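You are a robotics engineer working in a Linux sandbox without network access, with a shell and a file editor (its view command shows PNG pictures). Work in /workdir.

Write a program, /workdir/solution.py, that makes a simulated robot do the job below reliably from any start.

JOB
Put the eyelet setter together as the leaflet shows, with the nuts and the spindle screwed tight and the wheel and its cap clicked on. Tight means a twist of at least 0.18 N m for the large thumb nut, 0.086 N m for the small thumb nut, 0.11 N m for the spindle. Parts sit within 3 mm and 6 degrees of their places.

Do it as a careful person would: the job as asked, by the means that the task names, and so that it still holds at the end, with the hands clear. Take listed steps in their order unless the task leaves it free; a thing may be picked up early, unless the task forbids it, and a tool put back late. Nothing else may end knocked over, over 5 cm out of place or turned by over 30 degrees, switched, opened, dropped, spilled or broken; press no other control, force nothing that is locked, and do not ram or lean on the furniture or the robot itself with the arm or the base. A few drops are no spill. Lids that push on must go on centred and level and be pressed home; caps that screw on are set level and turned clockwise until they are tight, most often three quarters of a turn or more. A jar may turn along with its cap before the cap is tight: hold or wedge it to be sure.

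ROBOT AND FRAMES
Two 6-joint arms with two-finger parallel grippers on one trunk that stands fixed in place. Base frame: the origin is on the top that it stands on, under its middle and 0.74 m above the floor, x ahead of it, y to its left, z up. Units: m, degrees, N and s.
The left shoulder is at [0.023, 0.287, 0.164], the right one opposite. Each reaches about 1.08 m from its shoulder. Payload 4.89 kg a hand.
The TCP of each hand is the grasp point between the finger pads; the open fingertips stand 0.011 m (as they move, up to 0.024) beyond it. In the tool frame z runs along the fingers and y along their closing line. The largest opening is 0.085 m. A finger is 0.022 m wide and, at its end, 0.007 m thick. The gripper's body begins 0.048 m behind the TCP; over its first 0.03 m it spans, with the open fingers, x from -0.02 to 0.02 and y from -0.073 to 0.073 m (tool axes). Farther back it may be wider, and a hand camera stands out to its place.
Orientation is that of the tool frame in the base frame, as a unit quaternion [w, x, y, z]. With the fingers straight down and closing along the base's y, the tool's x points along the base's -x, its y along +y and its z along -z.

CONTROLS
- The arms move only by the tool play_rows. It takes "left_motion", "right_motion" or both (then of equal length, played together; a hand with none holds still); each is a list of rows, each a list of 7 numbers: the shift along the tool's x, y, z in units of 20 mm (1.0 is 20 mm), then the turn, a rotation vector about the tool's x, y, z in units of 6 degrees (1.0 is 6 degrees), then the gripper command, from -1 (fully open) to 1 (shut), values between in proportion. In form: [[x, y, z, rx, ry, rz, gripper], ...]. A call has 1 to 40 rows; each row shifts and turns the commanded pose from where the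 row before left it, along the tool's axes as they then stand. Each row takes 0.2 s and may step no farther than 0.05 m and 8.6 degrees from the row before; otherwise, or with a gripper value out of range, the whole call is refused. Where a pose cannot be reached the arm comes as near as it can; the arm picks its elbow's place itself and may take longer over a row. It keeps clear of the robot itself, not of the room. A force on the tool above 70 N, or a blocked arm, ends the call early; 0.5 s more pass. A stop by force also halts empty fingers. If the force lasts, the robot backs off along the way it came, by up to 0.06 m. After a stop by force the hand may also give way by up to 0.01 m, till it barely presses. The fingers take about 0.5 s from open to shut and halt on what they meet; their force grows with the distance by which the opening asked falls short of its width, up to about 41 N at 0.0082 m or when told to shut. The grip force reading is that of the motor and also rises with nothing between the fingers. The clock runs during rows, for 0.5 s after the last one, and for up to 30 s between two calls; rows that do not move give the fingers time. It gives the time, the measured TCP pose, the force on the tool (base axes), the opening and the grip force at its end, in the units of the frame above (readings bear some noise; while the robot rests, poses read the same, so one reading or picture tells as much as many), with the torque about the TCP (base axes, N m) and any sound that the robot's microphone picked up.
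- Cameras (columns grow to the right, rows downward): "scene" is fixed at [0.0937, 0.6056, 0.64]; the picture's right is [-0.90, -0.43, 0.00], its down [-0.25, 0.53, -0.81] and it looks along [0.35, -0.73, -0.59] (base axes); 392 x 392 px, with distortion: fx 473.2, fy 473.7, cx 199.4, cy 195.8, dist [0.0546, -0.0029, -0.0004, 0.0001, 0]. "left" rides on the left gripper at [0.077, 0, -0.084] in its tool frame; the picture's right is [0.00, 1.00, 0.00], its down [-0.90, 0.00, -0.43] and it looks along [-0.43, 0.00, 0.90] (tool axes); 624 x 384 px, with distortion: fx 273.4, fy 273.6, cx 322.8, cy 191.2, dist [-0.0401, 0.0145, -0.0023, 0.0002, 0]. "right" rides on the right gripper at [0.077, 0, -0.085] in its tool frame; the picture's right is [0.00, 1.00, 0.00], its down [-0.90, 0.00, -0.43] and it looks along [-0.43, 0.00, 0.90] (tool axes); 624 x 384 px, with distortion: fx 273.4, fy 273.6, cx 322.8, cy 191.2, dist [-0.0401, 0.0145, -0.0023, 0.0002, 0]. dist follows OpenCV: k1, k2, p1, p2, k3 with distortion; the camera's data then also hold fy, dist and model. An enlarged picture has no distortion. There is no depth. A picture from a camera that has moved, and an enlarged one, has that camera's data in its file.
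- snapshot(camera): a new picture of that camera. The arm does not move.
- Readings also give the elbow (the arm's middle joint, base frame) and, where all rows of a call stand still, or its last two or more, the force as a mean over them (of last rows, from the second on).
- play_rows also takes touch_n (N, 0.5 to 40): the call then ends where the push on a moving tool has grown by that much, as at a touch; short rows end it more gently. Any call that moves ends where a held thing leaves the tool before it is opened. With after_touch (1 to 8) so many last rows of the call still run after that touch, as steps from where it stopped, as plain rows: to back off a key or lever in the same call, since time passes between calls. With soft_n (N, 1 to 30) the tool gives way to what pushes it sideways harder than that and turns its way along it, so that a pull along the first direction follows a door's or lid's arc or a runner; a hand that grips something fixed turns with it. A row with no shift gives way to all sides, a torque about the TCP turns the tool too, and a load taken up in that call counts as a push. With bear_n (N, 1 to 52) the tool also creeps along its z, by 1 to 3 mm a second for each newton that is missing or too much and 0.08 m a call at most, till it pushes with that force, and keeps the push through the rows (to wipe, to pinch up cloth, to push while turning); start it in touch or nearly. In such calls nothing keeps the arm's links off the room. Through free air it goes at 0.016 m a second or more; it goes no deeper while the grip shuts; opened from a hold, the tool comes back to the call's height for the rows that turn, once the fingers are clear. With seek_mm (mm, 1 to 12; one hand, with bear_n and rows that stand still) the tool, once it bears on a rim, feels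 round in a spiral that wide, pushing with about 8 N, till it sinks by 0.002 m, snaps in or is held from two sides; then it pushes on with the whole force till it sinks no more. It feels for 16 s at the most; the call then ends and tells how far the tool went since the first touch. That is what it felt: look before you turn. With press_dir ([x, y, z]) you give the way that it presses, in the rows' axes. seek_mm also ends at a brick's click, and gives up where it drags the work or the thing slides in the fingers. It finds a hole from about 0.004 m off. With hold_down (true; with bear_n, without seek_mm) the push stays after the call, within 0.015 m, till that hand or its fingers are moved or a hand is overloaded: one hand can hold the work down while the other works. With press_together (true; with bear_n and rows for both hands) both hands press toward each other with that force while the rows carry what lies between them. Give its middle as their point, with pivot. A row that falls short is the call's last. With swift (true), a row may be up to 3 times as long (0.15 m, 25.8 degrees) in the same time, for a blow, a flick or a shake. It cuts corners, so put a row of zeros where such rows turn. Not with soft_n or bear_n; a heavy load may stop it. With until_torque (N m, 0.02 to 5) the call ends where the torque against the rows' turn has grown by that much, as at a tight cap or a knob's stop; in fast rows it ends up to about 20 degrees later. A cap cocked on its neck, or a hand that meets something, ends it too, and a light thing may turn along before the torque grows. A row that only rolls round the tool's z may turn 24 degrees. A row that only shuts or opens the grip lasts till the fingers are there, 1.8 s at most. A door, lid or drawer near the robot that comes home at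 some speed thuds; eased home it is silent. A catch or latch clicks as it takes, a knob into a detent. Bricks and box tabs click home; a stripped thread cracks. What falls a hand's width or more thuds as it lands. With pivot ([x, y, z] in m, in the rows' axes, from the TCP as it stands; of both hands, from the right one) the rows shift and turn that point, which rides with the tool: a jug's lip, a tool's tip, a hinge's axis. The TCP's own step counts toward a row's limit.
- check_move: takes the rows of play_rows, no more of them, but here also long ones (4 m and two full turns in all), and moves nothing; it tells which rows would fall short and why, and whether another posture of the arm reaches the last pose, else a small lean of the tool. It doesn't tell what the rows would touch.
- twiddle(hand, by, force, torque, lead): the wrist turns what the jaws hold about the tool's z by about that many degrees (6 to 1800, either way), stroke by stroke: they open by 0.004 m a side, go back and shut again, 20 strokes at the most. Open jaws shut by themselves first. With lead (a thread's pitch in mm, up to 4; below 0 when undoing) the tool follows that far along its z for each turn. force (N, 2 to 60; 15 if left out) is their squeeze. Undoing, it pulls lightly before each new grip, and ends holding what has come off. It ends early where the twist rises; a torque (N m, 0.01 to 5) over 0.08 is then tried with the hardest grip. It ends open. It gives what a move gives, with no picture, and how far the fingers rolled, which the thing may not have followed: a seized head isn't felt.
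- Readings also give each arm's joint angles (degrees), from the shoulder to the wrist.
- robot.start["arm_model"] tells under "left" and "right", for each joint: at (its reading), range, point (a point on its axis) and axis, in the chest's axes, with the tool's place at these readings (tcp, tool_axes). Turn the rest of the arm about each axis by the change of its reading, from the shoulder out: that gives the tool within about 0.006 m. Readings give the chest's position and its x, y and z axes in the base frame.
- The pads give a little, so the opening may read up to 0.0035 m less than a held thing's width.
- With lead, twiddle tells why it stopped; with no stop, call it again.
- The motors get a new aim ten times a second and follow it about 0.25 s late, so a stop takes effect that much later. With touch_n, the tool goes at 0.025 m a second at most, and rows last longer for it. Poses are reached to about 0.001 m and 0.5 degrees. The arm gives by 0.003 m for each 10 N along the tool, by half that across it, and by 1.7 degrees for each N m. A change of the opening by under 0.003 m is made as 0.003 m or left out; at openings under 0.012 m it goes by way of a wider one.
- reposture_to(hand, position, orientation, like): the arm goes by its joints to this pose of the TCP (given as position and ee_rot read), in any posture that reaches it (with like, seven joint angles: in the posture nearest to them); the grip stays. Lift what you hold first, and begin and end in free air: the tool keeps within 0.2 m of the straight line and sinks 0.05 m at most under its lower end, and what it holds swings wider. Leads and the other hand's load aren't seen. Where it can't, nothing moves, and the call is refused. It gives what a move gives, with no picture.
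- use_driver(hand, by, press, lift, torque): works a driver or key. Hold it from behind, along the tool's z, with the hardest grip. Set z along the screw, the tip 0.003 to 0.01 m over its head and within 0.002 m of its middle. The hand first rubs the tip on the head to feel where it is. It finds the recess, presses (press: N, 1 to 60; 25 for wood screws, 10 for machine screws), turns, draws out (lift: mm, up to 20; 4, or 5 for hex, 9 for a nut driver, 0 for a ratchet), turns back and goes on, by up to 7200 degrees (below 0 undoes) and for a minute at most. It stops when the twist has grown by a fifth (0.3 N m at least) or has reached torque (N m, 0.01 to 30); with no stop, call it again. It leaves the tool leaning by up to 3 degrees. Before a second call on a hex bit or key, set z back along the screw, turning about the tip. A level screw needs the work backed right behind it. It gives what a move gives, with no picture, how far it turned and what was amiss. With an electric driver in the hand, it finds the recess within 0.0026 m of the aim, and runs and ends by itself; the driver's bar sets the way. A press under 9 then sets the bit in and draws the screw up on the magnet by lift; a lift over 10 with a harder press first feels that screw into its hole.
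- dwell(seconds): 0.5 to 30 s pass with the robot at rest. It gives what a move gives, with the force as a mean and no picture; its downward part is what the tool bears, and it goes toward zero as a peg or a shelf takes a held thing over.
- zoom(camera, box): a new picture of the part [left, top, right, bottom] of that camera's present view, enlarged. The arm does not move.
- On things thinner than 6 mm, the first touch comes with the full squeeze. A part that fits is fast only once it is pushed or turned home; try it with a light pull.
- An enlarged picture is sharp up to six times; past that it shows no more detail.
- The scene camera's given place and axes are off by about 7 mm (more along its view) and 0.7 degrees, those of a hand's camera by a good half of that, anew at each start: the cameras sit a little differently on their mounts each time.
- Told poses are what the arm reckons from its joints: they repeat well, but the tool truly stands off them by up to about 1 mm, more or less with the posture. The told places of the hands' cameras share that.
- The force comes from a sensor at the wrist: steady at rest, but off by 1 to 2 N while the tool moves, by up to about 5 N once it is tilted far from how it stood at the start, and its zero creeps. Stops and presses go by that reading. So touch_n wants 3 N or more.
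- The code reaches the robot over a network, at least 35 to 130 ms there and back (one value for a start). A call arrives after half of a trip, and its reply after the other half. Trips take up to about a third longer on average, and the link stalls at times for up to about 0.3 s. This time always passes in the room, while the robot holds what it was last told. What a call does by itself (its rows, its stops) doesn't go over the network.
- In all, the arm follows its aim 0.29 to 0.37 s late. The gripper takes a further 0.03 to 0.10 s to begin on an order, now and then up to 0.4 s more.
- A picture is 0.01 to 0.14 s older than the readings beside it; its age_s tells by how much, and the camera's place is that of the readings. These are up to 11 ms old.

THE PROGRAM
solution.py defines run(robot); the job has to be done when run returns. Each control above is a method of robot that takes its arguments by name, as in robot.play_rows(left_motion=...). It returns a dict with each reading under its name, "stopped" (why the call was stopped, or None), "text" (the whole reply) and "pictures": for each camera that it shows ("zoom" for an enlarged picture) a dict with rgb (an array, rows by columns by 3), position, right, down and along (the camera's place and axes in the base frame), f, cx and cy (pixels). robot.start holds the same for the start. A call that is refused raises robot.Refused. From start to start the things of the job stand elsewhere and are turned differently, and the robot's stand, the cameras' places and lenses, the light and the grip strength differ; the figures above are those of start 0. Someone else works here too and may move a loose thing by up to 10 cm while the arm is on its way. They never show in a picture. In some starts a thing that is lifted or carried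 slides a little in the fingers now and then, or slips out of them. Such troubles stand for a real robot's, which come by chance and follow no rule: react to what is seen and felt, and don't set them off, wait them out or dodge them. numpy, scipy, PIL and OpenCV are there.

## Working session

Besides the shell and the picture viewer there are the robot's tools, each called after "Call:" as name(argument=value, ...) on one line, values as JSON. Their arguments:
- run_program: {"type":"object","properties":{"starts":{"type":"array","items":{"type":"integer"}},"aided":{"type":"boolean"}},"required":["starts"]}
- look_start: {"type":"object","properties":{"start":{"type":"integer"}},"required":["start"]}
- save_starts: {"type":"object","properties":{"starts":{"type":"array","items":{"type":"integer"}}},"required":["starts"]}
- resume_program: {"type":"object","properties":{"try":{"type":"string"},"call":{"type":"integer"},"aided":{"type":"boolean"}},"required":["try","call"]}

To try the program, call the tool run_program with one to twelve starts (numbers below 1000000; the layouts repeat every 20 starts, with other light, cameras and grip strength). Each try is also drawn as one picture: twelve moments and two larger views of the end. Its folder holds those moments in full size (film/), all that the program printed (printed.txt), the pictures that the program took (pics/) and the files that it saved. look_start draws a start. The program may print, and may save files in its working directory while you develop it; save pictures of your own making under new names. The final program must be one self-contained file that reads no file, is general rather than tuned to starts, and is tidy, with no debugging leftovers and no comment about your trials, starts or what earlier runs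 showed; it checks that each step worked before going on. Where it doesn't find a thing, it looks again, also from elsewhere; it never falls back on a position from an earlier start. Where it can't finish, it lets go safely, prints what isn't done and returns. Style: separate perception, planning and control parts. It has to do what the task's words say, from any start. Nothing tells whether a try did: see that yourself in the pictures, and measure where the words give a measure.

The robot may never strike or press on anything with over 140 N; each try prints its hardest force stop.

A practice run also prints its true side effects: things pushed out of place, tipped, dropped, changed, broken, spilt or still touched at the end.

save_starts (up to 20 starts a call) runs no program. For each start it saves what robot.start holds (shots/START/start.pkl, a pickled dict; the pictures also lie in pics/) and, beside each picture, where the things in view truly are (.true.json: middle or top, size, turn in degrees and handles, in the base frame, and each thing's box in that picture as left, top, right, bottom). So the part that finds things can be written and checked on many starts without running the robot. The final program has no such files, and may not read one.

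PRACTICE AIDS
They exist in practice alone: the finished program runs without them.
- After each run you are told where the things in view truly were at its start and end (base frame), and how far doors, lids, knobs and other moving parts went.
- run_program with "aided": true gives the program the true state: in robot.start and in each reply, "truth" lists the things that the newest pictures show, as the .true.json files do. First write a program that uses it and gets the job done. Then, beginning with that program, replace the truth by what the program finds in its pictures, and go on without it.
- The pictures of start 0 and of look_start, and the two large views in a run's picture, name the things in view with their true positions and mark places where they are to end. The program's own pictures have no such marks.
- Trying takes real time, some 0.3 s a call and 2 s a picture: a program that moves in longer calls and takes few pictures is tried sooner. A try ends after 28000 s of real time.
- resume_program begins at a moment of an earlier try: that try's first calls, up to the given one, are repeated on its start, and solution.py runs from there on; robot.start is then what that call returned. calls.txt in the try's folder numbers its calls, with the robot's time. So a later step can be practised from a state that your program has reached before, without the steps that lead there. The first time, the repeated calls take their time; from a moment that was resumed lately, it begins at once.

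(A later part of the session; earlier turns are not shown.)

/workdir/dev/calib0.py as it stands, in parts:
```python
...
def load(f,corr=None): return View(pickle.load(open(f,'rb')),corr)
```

```bash
cd /workdir && cat src/e_control.py dev/stub1.py dev/calib0.py dev/c1.py dev/e8.py dev/e9.py dev/mont.py
```

```text
# ======================================================================================
# Control
# ======================================================================================

ROW_SHIFT, ROW_TURN, MOST_ROWS = 0.02, 6.0, 40


def rows_between(start, poses, grip):
    """The rows of play_rows that lead from start through the poses."""
    rows = []
    for pose in poses:
        step = start.inverse() @ pose
        spin = np.degrees(Rotation.from_matrix(step.R).as_rotvec())
        rows.append(np.r_[step.p / ROW_SHIFT, spin / ROW_TURN, grip].round(7).tolist())
        start = pose
    return rows


class Hand:
    """One arm: its commanded pose (aim), its readings, and the moves that it can make."""

    def __init__(self, robot, side):
        self.robot, self.side = robot, side
        self.arm = Arm(robot.start, side)
        self.grip = -1.0
        self.read(robot.start)
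        self.aim = self.pose
        self.doubt = 1.0
        picture = robot.start["pictures"][side]
        self.lens = picture["f"], np.array([picture["cx"], picture["cy"]]), np.array(picture["rgb"].shape[1::-1])
        self.told_mount = self.arm.tool_at_start.inverse() @ told_camera(picture)
        self.fix = CameraFix()

    # ---- readings

    def read(self, reply):
        w, x, y, z = reply[self.side + "_ee_rot"]
        self.pose = Pose(reply[self.side + "_position"], Rotation.from_quat([x, y, z, w]).as_matrix())
        self.force = np.array(reply[self.side + "_force"])
        self.torque = np.array(reply[self.side + "_wrist_torque"])
        self.gap = reply[self.side + "_finger_gap"]
        self.squeeze = reply[self.side + "_grip_force"]
        self.stopped = reply["stopped"]
        self.reply = reply

    def learn_aim(self):
        """Takes a reading in free air as one more noisy measure of the commanded pose."""
        miss = np.r_[self.pose.p - self.aim.p, Rotation.from_matrix(self.pose.R @ self.aim.R.T).as_rotvec()]
        if norm(miss[:3]) > 2.5 * MM or norm(miss[3:]) > np.radians(1.5):
            self.doubt = 100.0
        gain = self.doubt / (self.doubt + 1)
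        self.aim = self.aim.nudged(gain * miss)
        self.doubt = gain + 0.02

    def lose_aim(self):
        """After a call that moved the commanded pose by itself."""
        self.aim, self.doubt = self.pose, 10.0

    def rest(self, seconds=0.5):
        self.read(self.robot.dwell(seconds=seconds))

    # ---- moves

    def play(self, poses, **options):
        """Runs one call through the poses; True if nothing stopped it."""
        rows = rows_between(self.aim, poses, self.grip)
        self.read(self.robot.play_rows(**{self.side + "_motion": rows}, **options))
        self.aim = poses[-1]
        return self.stopped is None

    def travel(self, *goals, step=0.04):
        """Goes through the goals in free air; True if the hand arrived."""
        poses = self.arm.path(self.aim, goals, step)
        for first in range(0, len(poses), MOST_ROWS):
            if not self.play(poses[first:first + MOST_ROWS]):
                self.lose_aim()
                return False
        if norm(self.pose.p - self.aim.p) > 2.5 * MM or angle_between(self.pose.R[:, 0], self.aim.R[:, 0]) > 1.5:
            self.rest(1.0)
        self.learn_aim()
        return norm(self.pose.p - goals[-1].p) < 4 * MM and angle_between(self.pose.R[:, 0], goals[-1].R[:, 0]) < 3

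    def settle(self, goal, within=0.3 * MM):
        """Nudges the hand until it reads close to the goal, measured across the tool."""
        for _ in range(3):
            if norm(goal.local(self.pose.p)[:2]) < within and norm(self.pose.p - goal.p) < 1.5 * MM:
                return
            self.travel(goal.shifted(-goal.axis * MM), goal)

    def feel(self, shift, newtons=4.0, step=2 * MM):
        """Goes along the shift until something is felt; True if it was."""
        start, count = self.aim, int(np.clip(np.ceil(norm(shift) / step), 1, MOST_ROWS))
        if self.play([start.shifted(shift * (i + 1) / count) for i in range(count)], touch_n=newtons):
            return False
        self.aim = start.shifted(unit(shift) * ((self.pose.p - start.p) @ unit(shift)))
        self.doubt += 0.3
        return True

    def bear(self, newtons, rows=3, **options):
        """Pushes along the tool with a steady force."""
        self.play([self.aim] * rows, bear_n=newtons, **options)
        self.lose_aim()

    def jaws(self, gap):
        self.grip = float(np.clip(1 - 2 * gap / WIDEST_GAP, -1, 1))
        self.play([self.aim])

    def can_reach(self, *goals):
        poses = self.arm.path(self.aim, goals, step=0.15, spin=30.0)
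        rows = rows_between(self.aim, poses, self.grip)
        try:
            return "fall short" not in self.robot.check_move(**{self.side + "_motion": rows})["text"]
        except self.robot.Refused:
            return False

    # ---- camera

    @property
    def camera(self):
        return self.pose @ self.told_mount @ self.fix.pose

    def photo(self, point, width):
        """An enlarged picture that shows about this width around a point."""
        f, centre, size = self.lens
        seen = self.camera.local(point)
        half = np.clip(f * width / seen[2], size[0] / 6, size[0]) * size / size[0] / 2
        middle = np.clip(centre + f * seen[:2] / seen[2], half, size - half)
        box = [float(v) for v in (*(middle - half), *(middle + half))]
        picture = self.robot.zoom(camera=self.side, box=box)["pictures"]["zoom"]
        return View(picture, self.fix, told_camera(picture) @ self.told_mount.inverse(), self.gap)

import pickle
WIDEST_GAP=0.085
DOWN=np.diag([-1.,1.,-1.])
def told_camera(picture):
    axes=np.array([picture["right"],picture["down"],picture["along"]]).T
    return Pose(picture["position"],Rotation.from_matrix(axes).as_matrix())
class CameraFix:
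    pose=Pose()
class View:
    def __init__(s,pic,fix,tool,gap): s.pic=dict(pic,tool=(tool.p,tool.R),gap=gap)
def save(name,v):
    cv2.imwrite(name+'.png',v.pic['rgb'][:,:,::-1]); pickle.dump(v.pic,open(name+'.pkl','wb'))
def tip_reach(gap): return float(np.interp(gap,[0,.02,.03,.04,.05,.06,.07,.085],[.0241,.024,.0235,.0225,.021,.0189,.0163,.0107]))
def pointing(yaw,pitch=0.): return turn(Z,yaw)@turn(Y,pitch)@DOWN
class Arm:
    def __init__(self,start,side):
        model=start["arm_model"][side]
        chest=Pose(start["chest position"],np.array(start["chest axes"]).T)
        self.tool_at_start=Pose(start[side+"_position"],Rotation.from_matrix(chest.R@np.array(model["tool_axes"]).T).as_matrix())
        self.foot=chest.at(model["point"][0])
        self.outward=np.sign(self.foot[1])
    def facing(self,pose):
        reach=(pose.p-pose.axis*0.24-self.foot)[:2]
        return heading(reach)+self.outward*np.degrees(np.arcsin(min(1,0.133/norm(reach))))
    def angles(self,pose):
        lean=turn_between(-Z,pose.axis)
        yaw=heading(-(lean.T@pose.R)[:,0]); facing=self.facing(pose)
        return Rotation.from_matrix(lean).as_rotvec(), facing+wrap(yaw-facing)
    def path(self,start,goals,step,spin=7.8):
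        poses=[]
        for goal in goals:
            (lean0,yaw0),(lean1,yaw1)=self.angles(start),self.angles(goal)
            leaning=np.degrees(norm(lean1-lean0))
            count=int(np.ceil(max(norm(goal.p-start.p)/step,leaning/(0.8*spin),1e-9)))
            room=count*np.sqrt(max(spin**2-(leaning/count)**2,0))/(1.0 if leaning<2 else 1.25)
            swept=np.clip(yaw1-yaw0,-room,room)
            for t in np.arange(1,count+1)/count:
                poses.append(Pose(start.p+t*(goal.p-start.p),Rotation.from_rotvec(lean0+t*(lean1-lean0)).as_matrix()@pointing(yaw0+t*swept)))
            left=yaw1-yaw0-swept; rolls=int(np.ceil(abs(left)/(2.8*spin)-1e-9))
            last=poses[-1]
            poses+=[last.turned(turn(-last.axis,left*(i+1)/rolls)) for i in range(rolls)]
            start=goal
        return poses
BASE={'left':np.array([0.37984,-0.13958,0.009]),'right':np.array([0.37948,-0.14046,0.009])}
PARK={'left':Pose([0.42,0.28,0.33],DOWN),'right':Pose([0.42,-0.54,0.33],DOWN)}
def st(h,tag):
    print(tag,h.side,np.round((h.pose.p-BASE[h.side]*[1,1,0])*1000,1),'F',h.force,'T',h.torque,'gap',h.gap,h.squeeze,'t',h.reply['time_s'],h.stopped, {k:v for k,v in h.reply.items() if not k.startswith(('left','right','chest','text','time','stopped','pictures','truth'))})
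def pick(h,xy,tipz,yaw,width,gap=0.,name=None):
    z=tipz+tip_reach(width)
    h.travel(Pose([*h.pose.p[:2],max(0.2,h.pose.p[2])],h.aim.R),Pose([*xy,0.2],pointing(yaw))); h.jaws(width+0.014)
    h.travel(Pose([*xy,z+0.04],pointing(yaw))); h.feel(-Z*0.04,5,0.004); st(h,'down'); h.jaws(gap); st(h,'grip')
    h.travel(Pose([*xy,0.2],pointing(yaw)),step=0.02); st(h,'up')
    if name: save(name+'_in',h.photo(h.pose.at([0,0,0.018]),0.16 if name in('ram','yoke') else 0.1 if name in ('fence','wheel') else 0.06))
def side(h,o,name,w=0.08):
    s=h.arm.outward
    T=turn(Z,-s*90)@turn(Y,-64.6)@DOWN if 0 else turn(Z,s*90)@turn(Y,-64.6)@DOWN
    P=np.array([0.38,-0.14+s*0.1,0.30])
    h.travel(Pose(P,pointing(-s*80)))
    c=P+[0,-s*0.19,-0.04]
    back=o.aim
    o.travel(Pose(c-T@[0.077,0,-0.084],T)); save(name+'_side',o.photo(h.pose.at([0,0,0.022]),w)); pickle.dump((h.pose.p,h.pose.R),open(name+'_tool.pkl','wb'))
    o.travel(back)
def over(h,xy,z,yaw):
    g=Pose([*(BASE[h.side][:2]+np.array(xy)*MM),z],pointing(yaw))
    h.travel(Pose([*g.p[:2],0.22],g.R),g); h.settle(g); st(h,'over'); return g
def leave(h,width):
    h.jaws(width+0.008); st(h,'open'); h.travel(Pose([*h.aim.p[:2],0.22],h.aim.R),step=0.02)
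def check(h,name,z=0.06): save(name,h.photo(BASE[h.side]+[0,0,z],0.25))
class Resumed:
    def __init__(s,robot,n=0):
        s.r=robot; s.start={**pickle.load(open(f'/workdir/shots/{n}/start.pkl','rb'))}
    def __getattr__(s,k): return getattr(s.r,k)
def hands(robot,gl=-1.,gr=-1.):
    print('start keys',[k for k in robot.start if not k.startswith(('left','right','chest'))])
    rr=Resumed(robot); out=[]
    for side,g in (('left',gl),('right',gr)):
        h=Hand(rr,side); h.read(robot.start); h.aim=h.pose; h.grip=g; out.append(h)
    return out
import sys,pickle
exec(open('src/a_head.py').read()); exec(open('src/b_shapes.py').read())
class View:
    def __init__(s,pic,corr=None):
        s.rgb=pic['rgb']; s.f,s.c=pic['f'],np.array([pic['cx'],pic['cy']])
        R=np.array([pic['right'],pic['down'],pic['along']]).T
        s.told=Pose(pic['position'],Rotation.from_matrix(R).as_matrix()); s.pose=s.told if corr is None else s.told@corr
        s.feat=cv2.GaussianBlur(s.rgb.astype(np.float32),(0,0),0.8)
    def project(s,P):
        q=s.pose.local(P); return q[...,:2]/q[...,2:]*s.f+s.c
    def ray(s,uv): return unit(np.r_[(np.array(uv)-s.c)/s.f,1]@s.pose.R.T)
def visible(v,shape,pose):
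    eye=pose.local(v.pose.p); P,T=shape.edges(eye); k=~shape.hides(P,eye); P=pose.at(P[k]); T=T[k]@pose.R.T
    uv=v.project(P); t=unit(v.project(P+T*1e-4)-uv); n=np.c_[-t[:,1],t[:,0]]
    h,w=v.rgb.shape[:2]; k=(uv>3).all(1)&(uv<[w-4,h-4]).all(1)
    return P[k],uv[k],n[k]
def search(v,uv,n,L):
    s=np.arange(-L-2,L+3); t=np.c_[n[:,1],-n[:,0]]
    prof=0
    for d in (-1.5,0,1.5):
        g=((uv+d*t)[:,None]+n[:,None]*s[None,:,None]).astype(np.float32)
        prof=prof+cv2.remap(v.feat,g[...,0],g[...,1],cv2.INTER_LINEAR,borderMode=cv2.BORDER_REPLICATE)/3
    g=np.linalg.norm(prof[:,2:]-prof[:,:-2],axis=2)/2
    m=g[:,1:-1]; pk=(m>=g[:,:-2])&(m>g[:,2:]); s=s[2:-2]
    sc=np.where(pk,m/(m+8)*np.exp(-0.5*(s/(0.7*L))**2),0); j=sc.argmax(1); i=np.arange(len(j))
    a,b,c=g[i,j],g[i,j+1],g[i,j+2]
    off=s[j]+np.clip(0.5*(a-c)/np.minimum(a-2*b+c,-1e-6),-.5,.5)
    return off,np.where(pk[i,j],b*b/(b*b+16),0)
def fit(views,shape,pose,dofs,cam=False,corr=None,Ls=(20,14,9,6,4,3,2,2),prior=0):
    corr=corr or Pose()
    for L in Ls:
        A=[];B=[];W=[]
        for v in views:
            if cam: v.pose=v.told@corr
            P,uv,n=visible(v,shape,pose)
            if not len(P): continue
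            off,w=search(v,uv,n,L)
            q=v.pose.local(P); gl=np.c_[n,-(n*q[:,:2]).sum(1)/q[:,2]]*v.f/q[:,2:]; g=gl@v.pose.R.T
            J=np.c_[g,np.cross(P-pose.p,g)][:,dofs]
            if cam: J=np.c_[J,-gl@corr.R.T,-np.cross(q,gl)@corr.R.T]
            A.append(J);B.append(off);W.append(w)
        A,B,W=np.vstack(A),np.concatenate(B),np.concatenate(W); x=np.zeros(A.shape[1])
        for it in range(6):
            r=B-A@x; w=W/(1+(r/max(0.7,L*0.5*0.7**it))**2)
            H=A.T@(A*w[:,None])+np.eye(len(x))*1e2; b=A.T@(w*B)
            if cam:
                pw=prior/np.array([.004]*3+[.007]*3)**2; H[-6:,-6:]+=np.diag(pw); b[-6:]-=pw*np.r_[corr.p,Rotation.from_matrix(corr.R).as_rotvec()]
            x=np.linalg.solve(H,b)
        tw=np.zeros(6); tw[dofs]=x[:len(dofs)]; pose=pose.nudged(tw)
        if cam: corr=corr.nudged(x[len(dofs):])
    for v in views:
        if cam: v.pose=v.told@corr
    return pose,corr,np.median(np.abs(r))
def overlay(v,shape,pose,sc=2):
    im=cv2.resize(v.rgb[:,:,::-1].copy(),None,fx=sc,fy=sc,interpolation=cv2.INTER_CUBIC)
    for u in visible(v,shape,pose)[1]: cv2.circle(im,tuple(np.round((u+.5)*sc-.5).astype(int)),1,(255,0,255),-1)
    return im
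def load(f,corr=None): return View(pickle.load(open(f,'rb')),corr)
exec(open('dev/calib0.py').read())
def mk(cx=-12,cy=48,px=36,py=24,sx=36,sy=-20,hd=13,sh=94):
    col=[(6,22),(6,sh-0.8),(5.2,sh),(4,sh),(4,122),(3,124)]
    return Shape([Block(110,150,0,22),Turned(col,(cx,cy)),Turned(col,(cx,-cy)),Turned([(2.5,22),(2.5,38),(1.3,40)],(px,py)),Turned([(3,22),(3,47),(2,49)],(sx,sy))],[bore(hd,0,22,(cx,0))])
C={}
for s in 'lr':
    vs=[load(f'runs/006_start0/c{s}{k}.pkl') for k in range(5)]
    pose,corr,res=fit(vs,mk(),Pose([0.38,-0.14,0.009]),[0,1],True,Ls=(25,20,14,9,6,4,3,2,2),prior=1)
    print(pose.p,pose.yaw,corr.p*1000,np.degrees(Rotation.from_matrix(corr.R).as_rotvec()),res)
    vs+=[load(f'runs/004_start0/base_{k}.pkl') for k in ('l' if s=='l' else 'ab')]
    pose,corr,res=fit(vs,mk(),pose,[0,1,5],True,corr,Ls=(14,9,6,4,3,2,2),prior=1)
    print(pose.p,pose.yaw,corr.p*1000,np.degrees(Rotation.from_matrix(corr.R).as_rotvec()),res); C[s]=corr
    for v in vs:
        p2,_,r=fit([v],mk(),pose,[0,1,2,5],Ls=(3,2)); print('  ',np.round((p2.p-pose.p)*1000,2),round(p2.yaw,2),r)
    for name,sh in [('hole',Shape([Turned([(6.5,21.9),(6.5,22)],(-12,0))]))]+[(f'col{y}',Shape([Turned([(6,22),(6,93),(4,94),(4,122),(3,124)],(-12,y))])) for y in (48,-48)]+[('pin',Shape([Turned([(2.5,22),(2.5,38),(1.3,40)],(36,24))])),('stud',Shape([Turned([(3,22),(3,47),(2,49)],(36,-20))]))]:
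        p2,_,r=fit(vs,sh,pose,[0,1,2],Ls=(8,6,4,3,2)); print('  ',name,np.round((p2.p-pose.p)*1000,2),r)
pickle.dump({k:(c.p,c.R) for k,c in C.items()},open('dev/corr0.pkl','wb'))
ims=[overlay(load(f'runs/005_start0/s{k}.pkl',C['r']),mk(),pose,1.3) for k in range(3)]+[overlay(vs[-1],mk(),pose,1.3)]
ims=[cv2.resize(i,(811,499)) for i in ims]
cv2.imwrite('pics/m1.png',np.vstack([np.hstack(ims[:2]),np.hstack(ims[2:])]))
def cam_pose(h,target,dist,yaw,pitch):
    T=pointing(yaw,pitch); m=h.told_mount
    return Pose(np.array(target)-T@m.axis*dist-T@m.p,T)
def run(robot):
    L=Hand(robot,'left'); R=Hand(robot,'right')
    tr=[t for t in robot.start['truth'] if t['name']=='leaflet'][0]['centre']; B=np.array([tr[0]-0.254,tr[1],0.009])
    park={h:Pose([B[0]+0.04,B[1]+h.arm.outward*0.43,0.33],DOWN) for h in (L,R)}
    h=min((L,R),key=lambda h:abs(h.pose.p[1]))
    h.travel(cam_pose(h,[0.36,h.pose.p[1],0.0],0.48,0,15)); save('wide',h.photo(h.camera.at([0,0,0.4]),2))
    for h,o in ((L,R),(R,L)):
        s=h.arm.outward
        if h is L: o.travel(park[o])
        tiles=[(0.12,s*0.24),(-0.06,s*0.24),(-0.24,s*0.24)]+([(-0.24,0)] if s*B[1]<0 else [(0.12,0)])+[(-0.06,0)]
        for k,(x,y) in enumerate(tiles):
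            P=B+[x,y,0]
            for pitch in ((12,25) if x>0 else (25,35,45)):
                g=cam_pose(h,P,0.38,0,pitch)
                if h.can_reach(g): break
            else: print('unreachable',h.side,P); continue
            ok=h.travel(g); print(h.side,np.round(P,2),pitch,ok,h.reply['time_s']); save(f't{h.side[0]}{k}',h.photo(P,0.42))
        f=h.arm.facing(Pose(B+[0,0,0.2],DOWN))
        for k,(yaw,dx,dy,z) in enumerate([(0,0.03,0.03,0.19),(-115,0.0,-0.04,0.19),(115,-0.03,0.0,0.2)]):
            ok=h.travel(Pose(B+[dx,dy,z],pointing(f+yaw))); print(ok,h.reply['time_s']); save(f'c{h.side[0]}{k}',h.photo(B+[0,0,0.04],0.28))
        if h is L: h.travel(park[h])
def cam_pose(h,target,dist,yaw,pitch,up=11):
    T=pointing(yaw,pitch); m=h.told_mount
    return Pose(np.array(target)-T@turn(Y,up)@m.axis*dist-T@m.p,T)
def run(robot):
    L=Hand(robot,'left'); R=Hand(robot,'right')
    R.travel(PARK['right'])
    def views(h,n,P,w,cands):
        k=0
        for yaw,pitch,d in cands:
            g=cam_pose(h,P,d,yaw,pitch); hi=Pose([*g.p[:2],0.22],g.R)
            if g.p[2]<0.075 or not h.can_reach(Pose([*h.aim.p[:2],0.22],h.aim.R),hi,g): print('skip',n,yaw,pitch,g.p); continue
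            h.travel(Pose([*h.aim.p[:2],0.22],h.aim.R),hi,g); save(f'{n}{k}',h.photo(P,w)); k+=1
    for n,P,w in [('wheel',[0.548,0.169,0.02],0.08),('spring',[0.414,0.175,0.029],0.08),('ram',[0.36,0.162,0.016],0.16),('die',[0.48,-0.005,0.037],0.08),('snut',[0.275,0.141,0.016],0.07),('buf',[0.232,0.113,0.015],0.07)]:
        views(L,n,P,w,[(0,10,0.2),(0,-50,0.22) if P[0]>0.4 else (-90,-50,0.22),(-70,-35,0.2)])
    L.travel(Pose([*L.aim.p[:2],0.22],L.aim.R),PARK['left'])
    for n,P,w in [('punch',[0.499,-0.428,0.028],0.08),('cap',[0.439,-0.254,0.015],0.07),('hold',[0.48,-0.305,0.03],0.13),('yoke',[0.37,-0.43,0.016],0.2),('lnut',[0.265,-0.275,0.016],0.07),('fence',[0.27,-0.14,0.016],0.1),('spindle',[0.486,-0.207,0.022],0.1)]:
        views(R,n,P,w,[(0,10,0.2),(70,-50,0.22),(40,-35,0.24)] if n!='punch' else [(0,10,0.2),(-40,-50,0.22),(-60,-40,0.22)])
import sys,cv2,numpy as np
# mont.py out cols scale files...
out,cols,sc=sys.argv[1],int(sys.argv[2]),float(sys.argv[3])
ims=[]
for f in sys.argv[4:]:
    im=cv2.imread(f)
    if im is None: continue
    im=cv2.resize(im,None,fx=sc,fy=sc,interpolation=cv2.INTER_AREA)
    cv2.putText(im,f.split('/')[-1][:-4],(3,14),0,0.5,(0,255,255),1); ims.append(im)
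h=max(i.shape[0] for i in ims); w=max(i.shape[1] for i in ims)
rows=(len(ims)+cols-1)//cols
o=np.zeros((rows*h,cols*w,3),np.uint8)
for k,i in enumerate(ims): o[k//cols*h:k//cols*h+i.shape[0],k%cols*w:k%cols*w+i.shape[1]]=i
cv2.imwrite(out,o)
```

```bash
cd /workdir && ls runs runs/011_start0 runs/010_start23 runs/004_start0 runs/005_start0 runs/008_start0; python -c "
import json
d=json.load(open('shots/0/pics/000_scene.true.json'))
for t in (d if isinstance(d,list) else d['things']): print(t)
"; ls shots/0/pics
```

```text
runs:
002_start1
003_start0
004_start0
005_start0
006_start0
007_start0
008_start0
009_start0
010_start23
010_start26
010_start30
010_start35
011_start0

runs/004_start0:
base_a.pkl
base_a.png
base_b.pkl
base_b.png
base_l.pkl
base_l.png
buf_a.pkl
buf_a.png
buf_b.pkl
buf_b.png
calls.txt
cap_a.pkl
cap_a.png
cap_b.pkl
cap_b.png
die_a.pkl
die_a.png
die_b.pkl
die_b.png
fence_a.pkl
fence_a.png
fence_b.pkl
fence_b.png
film
film.png
lnut_a.pkl
lnut_a.png
lnut_b.pkl
lnut_b.png
pics
printed.txt
punch_a.pkl
punch_a.png
punch_b.pkl
punch_b.png
ram_a.pkl
ram_a.png
ram_b.pkl
ram_b.png
snut_a.pkl
snut_a.png
snut_b.pkl
snut_b.png
solution.py
spindle_a.pkl
spindle_a.png
spindle_b.pkl
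spindle_b.png
spring_a.pkl
spring_a.png
spring_b.pkl
spring_b.png
wheel_a.pkl
wheel_a.png
wheel_b.pkl
wheel_b.png
yoke_a.pkl
yoke_a.png
yoke_b.pkl
yoke_b.png

runs/005_start0:
calls.txt
film
film.png
g0.pkl
g0.png
g1.pkl
g1.png
g2.pkl
g2.png
g3.pkl
g3.png
g4.pkl
g4.png
gp0.pkl
gp1.pkl
gp2.pkl
gp3.pkl
gp4.pkl
pics
printed.txt
s0.pkl
s0.png
s1.pkl
s1.png
s2.pkl
s2.png
s3.pkl
s3.png
s4.pkl
s4.png
solution.py
t0.pkl
t0.png
t1.pkl
t1.png

runs/008_start0:
a1.pkl
a1.png
a2.pkl
a2.png
a3.pkl
a3.png
a40.pkl
a40.png
a41.pkl
a41.png
a42.pkl
a42.png
a43.pkl
a43.png
calls.txt
die_in.pkl
die_in.png
fence_in.pkl
fence_in.png
film
film.png
pics
printed.txt
snut_in.pkl
snut_in.png
solution.py

runs/010_start23:
calls.txt
cl0.pkl
cl0.png
cl1.pkl
cl1.png
cl2.pkl
cl2.png
cr0.pkl
cr0.png
cr1.pkl
cr1.png
cr2.pkl
cr2.png
film
film.png
pics
printed.txt
solution.py
tl0.pkl
tl0.png
tl1.pkl
tl1.png
tl2.pkl
tl2.png
tl3.pkl
tl3.png
tl4.pkl
tl4.png
tr0.pkl
tr0.png
tr1.pkl
tr1.png
tr2.pkl
tr2.png
tr3.pkl
tr3.png
tr4.pkl
tr4.png
wide.pkl
wide.png

runs/011_start0:
buf0.pkl
buf0.png
calls.txt
cap0.pkl
cap0.png
cap1.pkl
cap1.png
cap2.pkl
cap2.png
die0.pkl
die0.png
die1.pkl
die1.png
die2.pkl
die2.png
fence0.pkl
fence0.png
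film
film.png
hold0.pkl
hold0.png
hold1.pkl
hold1.png
hold2.pkl
hold2.png
lnut0.pkl
lnut0.png
pics
printed.txt
punch0.pkl
punch0.png
punch1.pkl
punch1.png
punch2.pkl
punch2.png
ram0.pkl
ram0.png
ram1.pkl
ram1.png
ram2.pkl
ram2.png
snut0.pkl
snut0.png
solution.py
spindle0.pkl
spindle0.png
spindle1.pkl
spindle1.png
spindle2.pkl
spindle2.png
spring0.pkl
spring0.png
spring1.pkl
spring1.png
spring2.pkl
spring2.png
wheel0.pkl
wheel0.png
wheel1.pkl
wheel1.png
wheel2.pkl
wheel2.png
yoke0.pkl
yoke0.png
yoke1.pkl
yoke1.png
{'name': 'lower die', 'centre': [0.48, -0.005, 0.037], 'size': [0.022, 0.022, 0.032], 'yaw': -90.0, 'tilt': 0, 'foot_top_z': [0.021, 0.053], 'box': [144, 228, 155, 240]}
{'name': 'cloth fence', 'centre': [0.27, -0.14, 0.016], 'size': [0.072, 0.018, 0.014], 'yaw': -87.0, 'tilt': 0, 'foot_top_z': [0.009, 0.023], 'box': [263, 220, 281, 249]}
{'name': 'return spring', 'centre': [0.414, 0.175, 0.029], 'size': [0.021, 0.021, 0.04], 'yaw': -161.0, 'tilt': 0, 'foot_top_z': [0.009, 0.049], 'box': [122, 302, 137, 327]}
{'name': 'buffer', 'centre': [0.232, 0.113, 0.015], 'size': [0.022, 0.022, 0.012], 'yaw': 59.0, 'tilt': 0, 'foot_top_z': [0.009, 0.021], 'box': [239, 324, 253, 339]}
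{'name': 'return spring', 'centre': [0.427, -0.306, 0.029], 'size': [0.021, 0.021, 0.04], 'yaw': -54.0, 'tilt': 0, 'foot_top_z': [0.009, 0.049], 'box': [228, 162, 237, 180]}
{'name': 'buffer', 'centre': [0.309, -0.247, 0.015], 'size': [0.022, 0.022, 0.012], 'yaw': -107.0, 'tilt': 0, 'foot_top_z': [0.009, 0.021], 'box': [265, 197, 276, 206]}
{'name': 'ram plate', 'centre': [0.36, 0.162, 0.016], 'size': [0.128, 0.032, 0.014], 'yaw': -87.0, 'tilt': 0, 'foot_top_z': [0.009, 0.023], 'box': [135, 293, 186, 363]}
{'name': 'top punch', 'centre': [0.499, -0.428, 0.028], 'size': [0.02, 0.02, 0.037], 'yaw': -34.0, 'tilt': 0, 'foot_top_z': [0.009, 0.046], 'box': [221, 136, 228, 150]}
{'name': 'yoke', 'centre': [0.37, -0.43, 0.016], 'size': [0.128, 0.034, 0.014], 'yaw': -18.0, 'tilt': 0, 'foot_top_z': [0.009, 0.023], 'box': [247, 144, 296, 172]}
{'name': 'large thumb nut', 'centre': [0.154, -0.114, 0.007], 'size': [0.028, 0.028, 0.014], 'yaw': 50.0, 'tilt': 0, 'foot_top_z': [0.0, 0.014], 'box': [318, 255, 333, 269]}
{'name': 'large thumb nut', 'centre': [0.265, -0.275, 0.016], 'size': [0.028, 0.028, 0.014], 'yaw': 90.0, 'tilt': 0, 'foot_top_z': [0.009, 0.023], 'box': [287, 194, 300, 205]}
{'name': 'small thumb nut', 'centre': [0.275, 0.141, 0.016], 'size': [0.022, 0.022, 0.014], 'yaw': -168.0, 'tilt': 0, 'foot_top_z': [0.009, 0.023], 'box': [208, 326, 221, 341]}
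{'name': 'spindle', 'centre': [0.491, -0.21, 0.022], 'size': [0.026, 0.026, 0.056], 'yaw': -122.0, 'tilt': 90, 'foot_top_z': [0.009, 0.035], 'box': [179, 182, 202, 195]}
{'name': 'hand wheel', 'centre': [0.548, 0.169, 0.02], 'size': [0.058, 0.058, 0.021], 'yaw': -26.0, 'tilt': 0, 'foot_top_z': [0.009, 0.03], 'box': [50, 278, 84, 306]}
{'name': 'hub cap', 'centre': [0.439, -0.254, 0.015], 'size': [0.019, 0.019, 0.012], 'yaw': -122.0, 'tilt': 0, 'foot_top_z': [0.009, 0.021], 'box': [215, 183, 223, 191]}
{'name': 'leaflet', 'centre': [0.634, -0.14, 0.142], 'size': [0.42, 0.193, 0.265], 'yaw': -90.0, 'tilt': 0, 'foot_top_z': [0.009, 0.274], 'box': [15, 47, 199, 261]}
000_left.json
000_left.png
000_left.true.json
000_right.json
000_right.png
000_right.true.json
000_scene.json
000_scene.png
000_scene.true.json
```

View /workdir/runs/010_start23/wide.png

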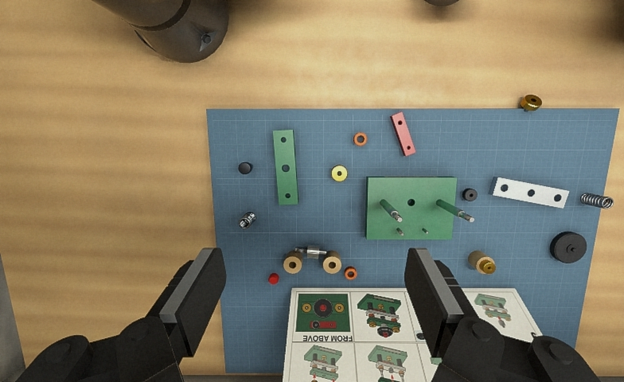

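```bash
cd /workdir && R=runs/011_start0; python dev/mont.py pics/m1.png 3 0.8 $R/wheel?.png $R/spring?.png $R/die?.png $R/punch?.png; python dev/mont.py pics/m2.png 3 0.8 $R/cap?.png $R/spindle?.png $R/ram?.png $R/hold?.png;  python dev/mont.py pics/m3.png 3 0.8 $R/yoke?.png $R/snut0.png $R/buf0.png $R/lnut0.png $R/fence0.png runs/008_start0/*_in.png runs/004_start0/{lnut,snut,buf}_a.png
```

```text
(no output)
```

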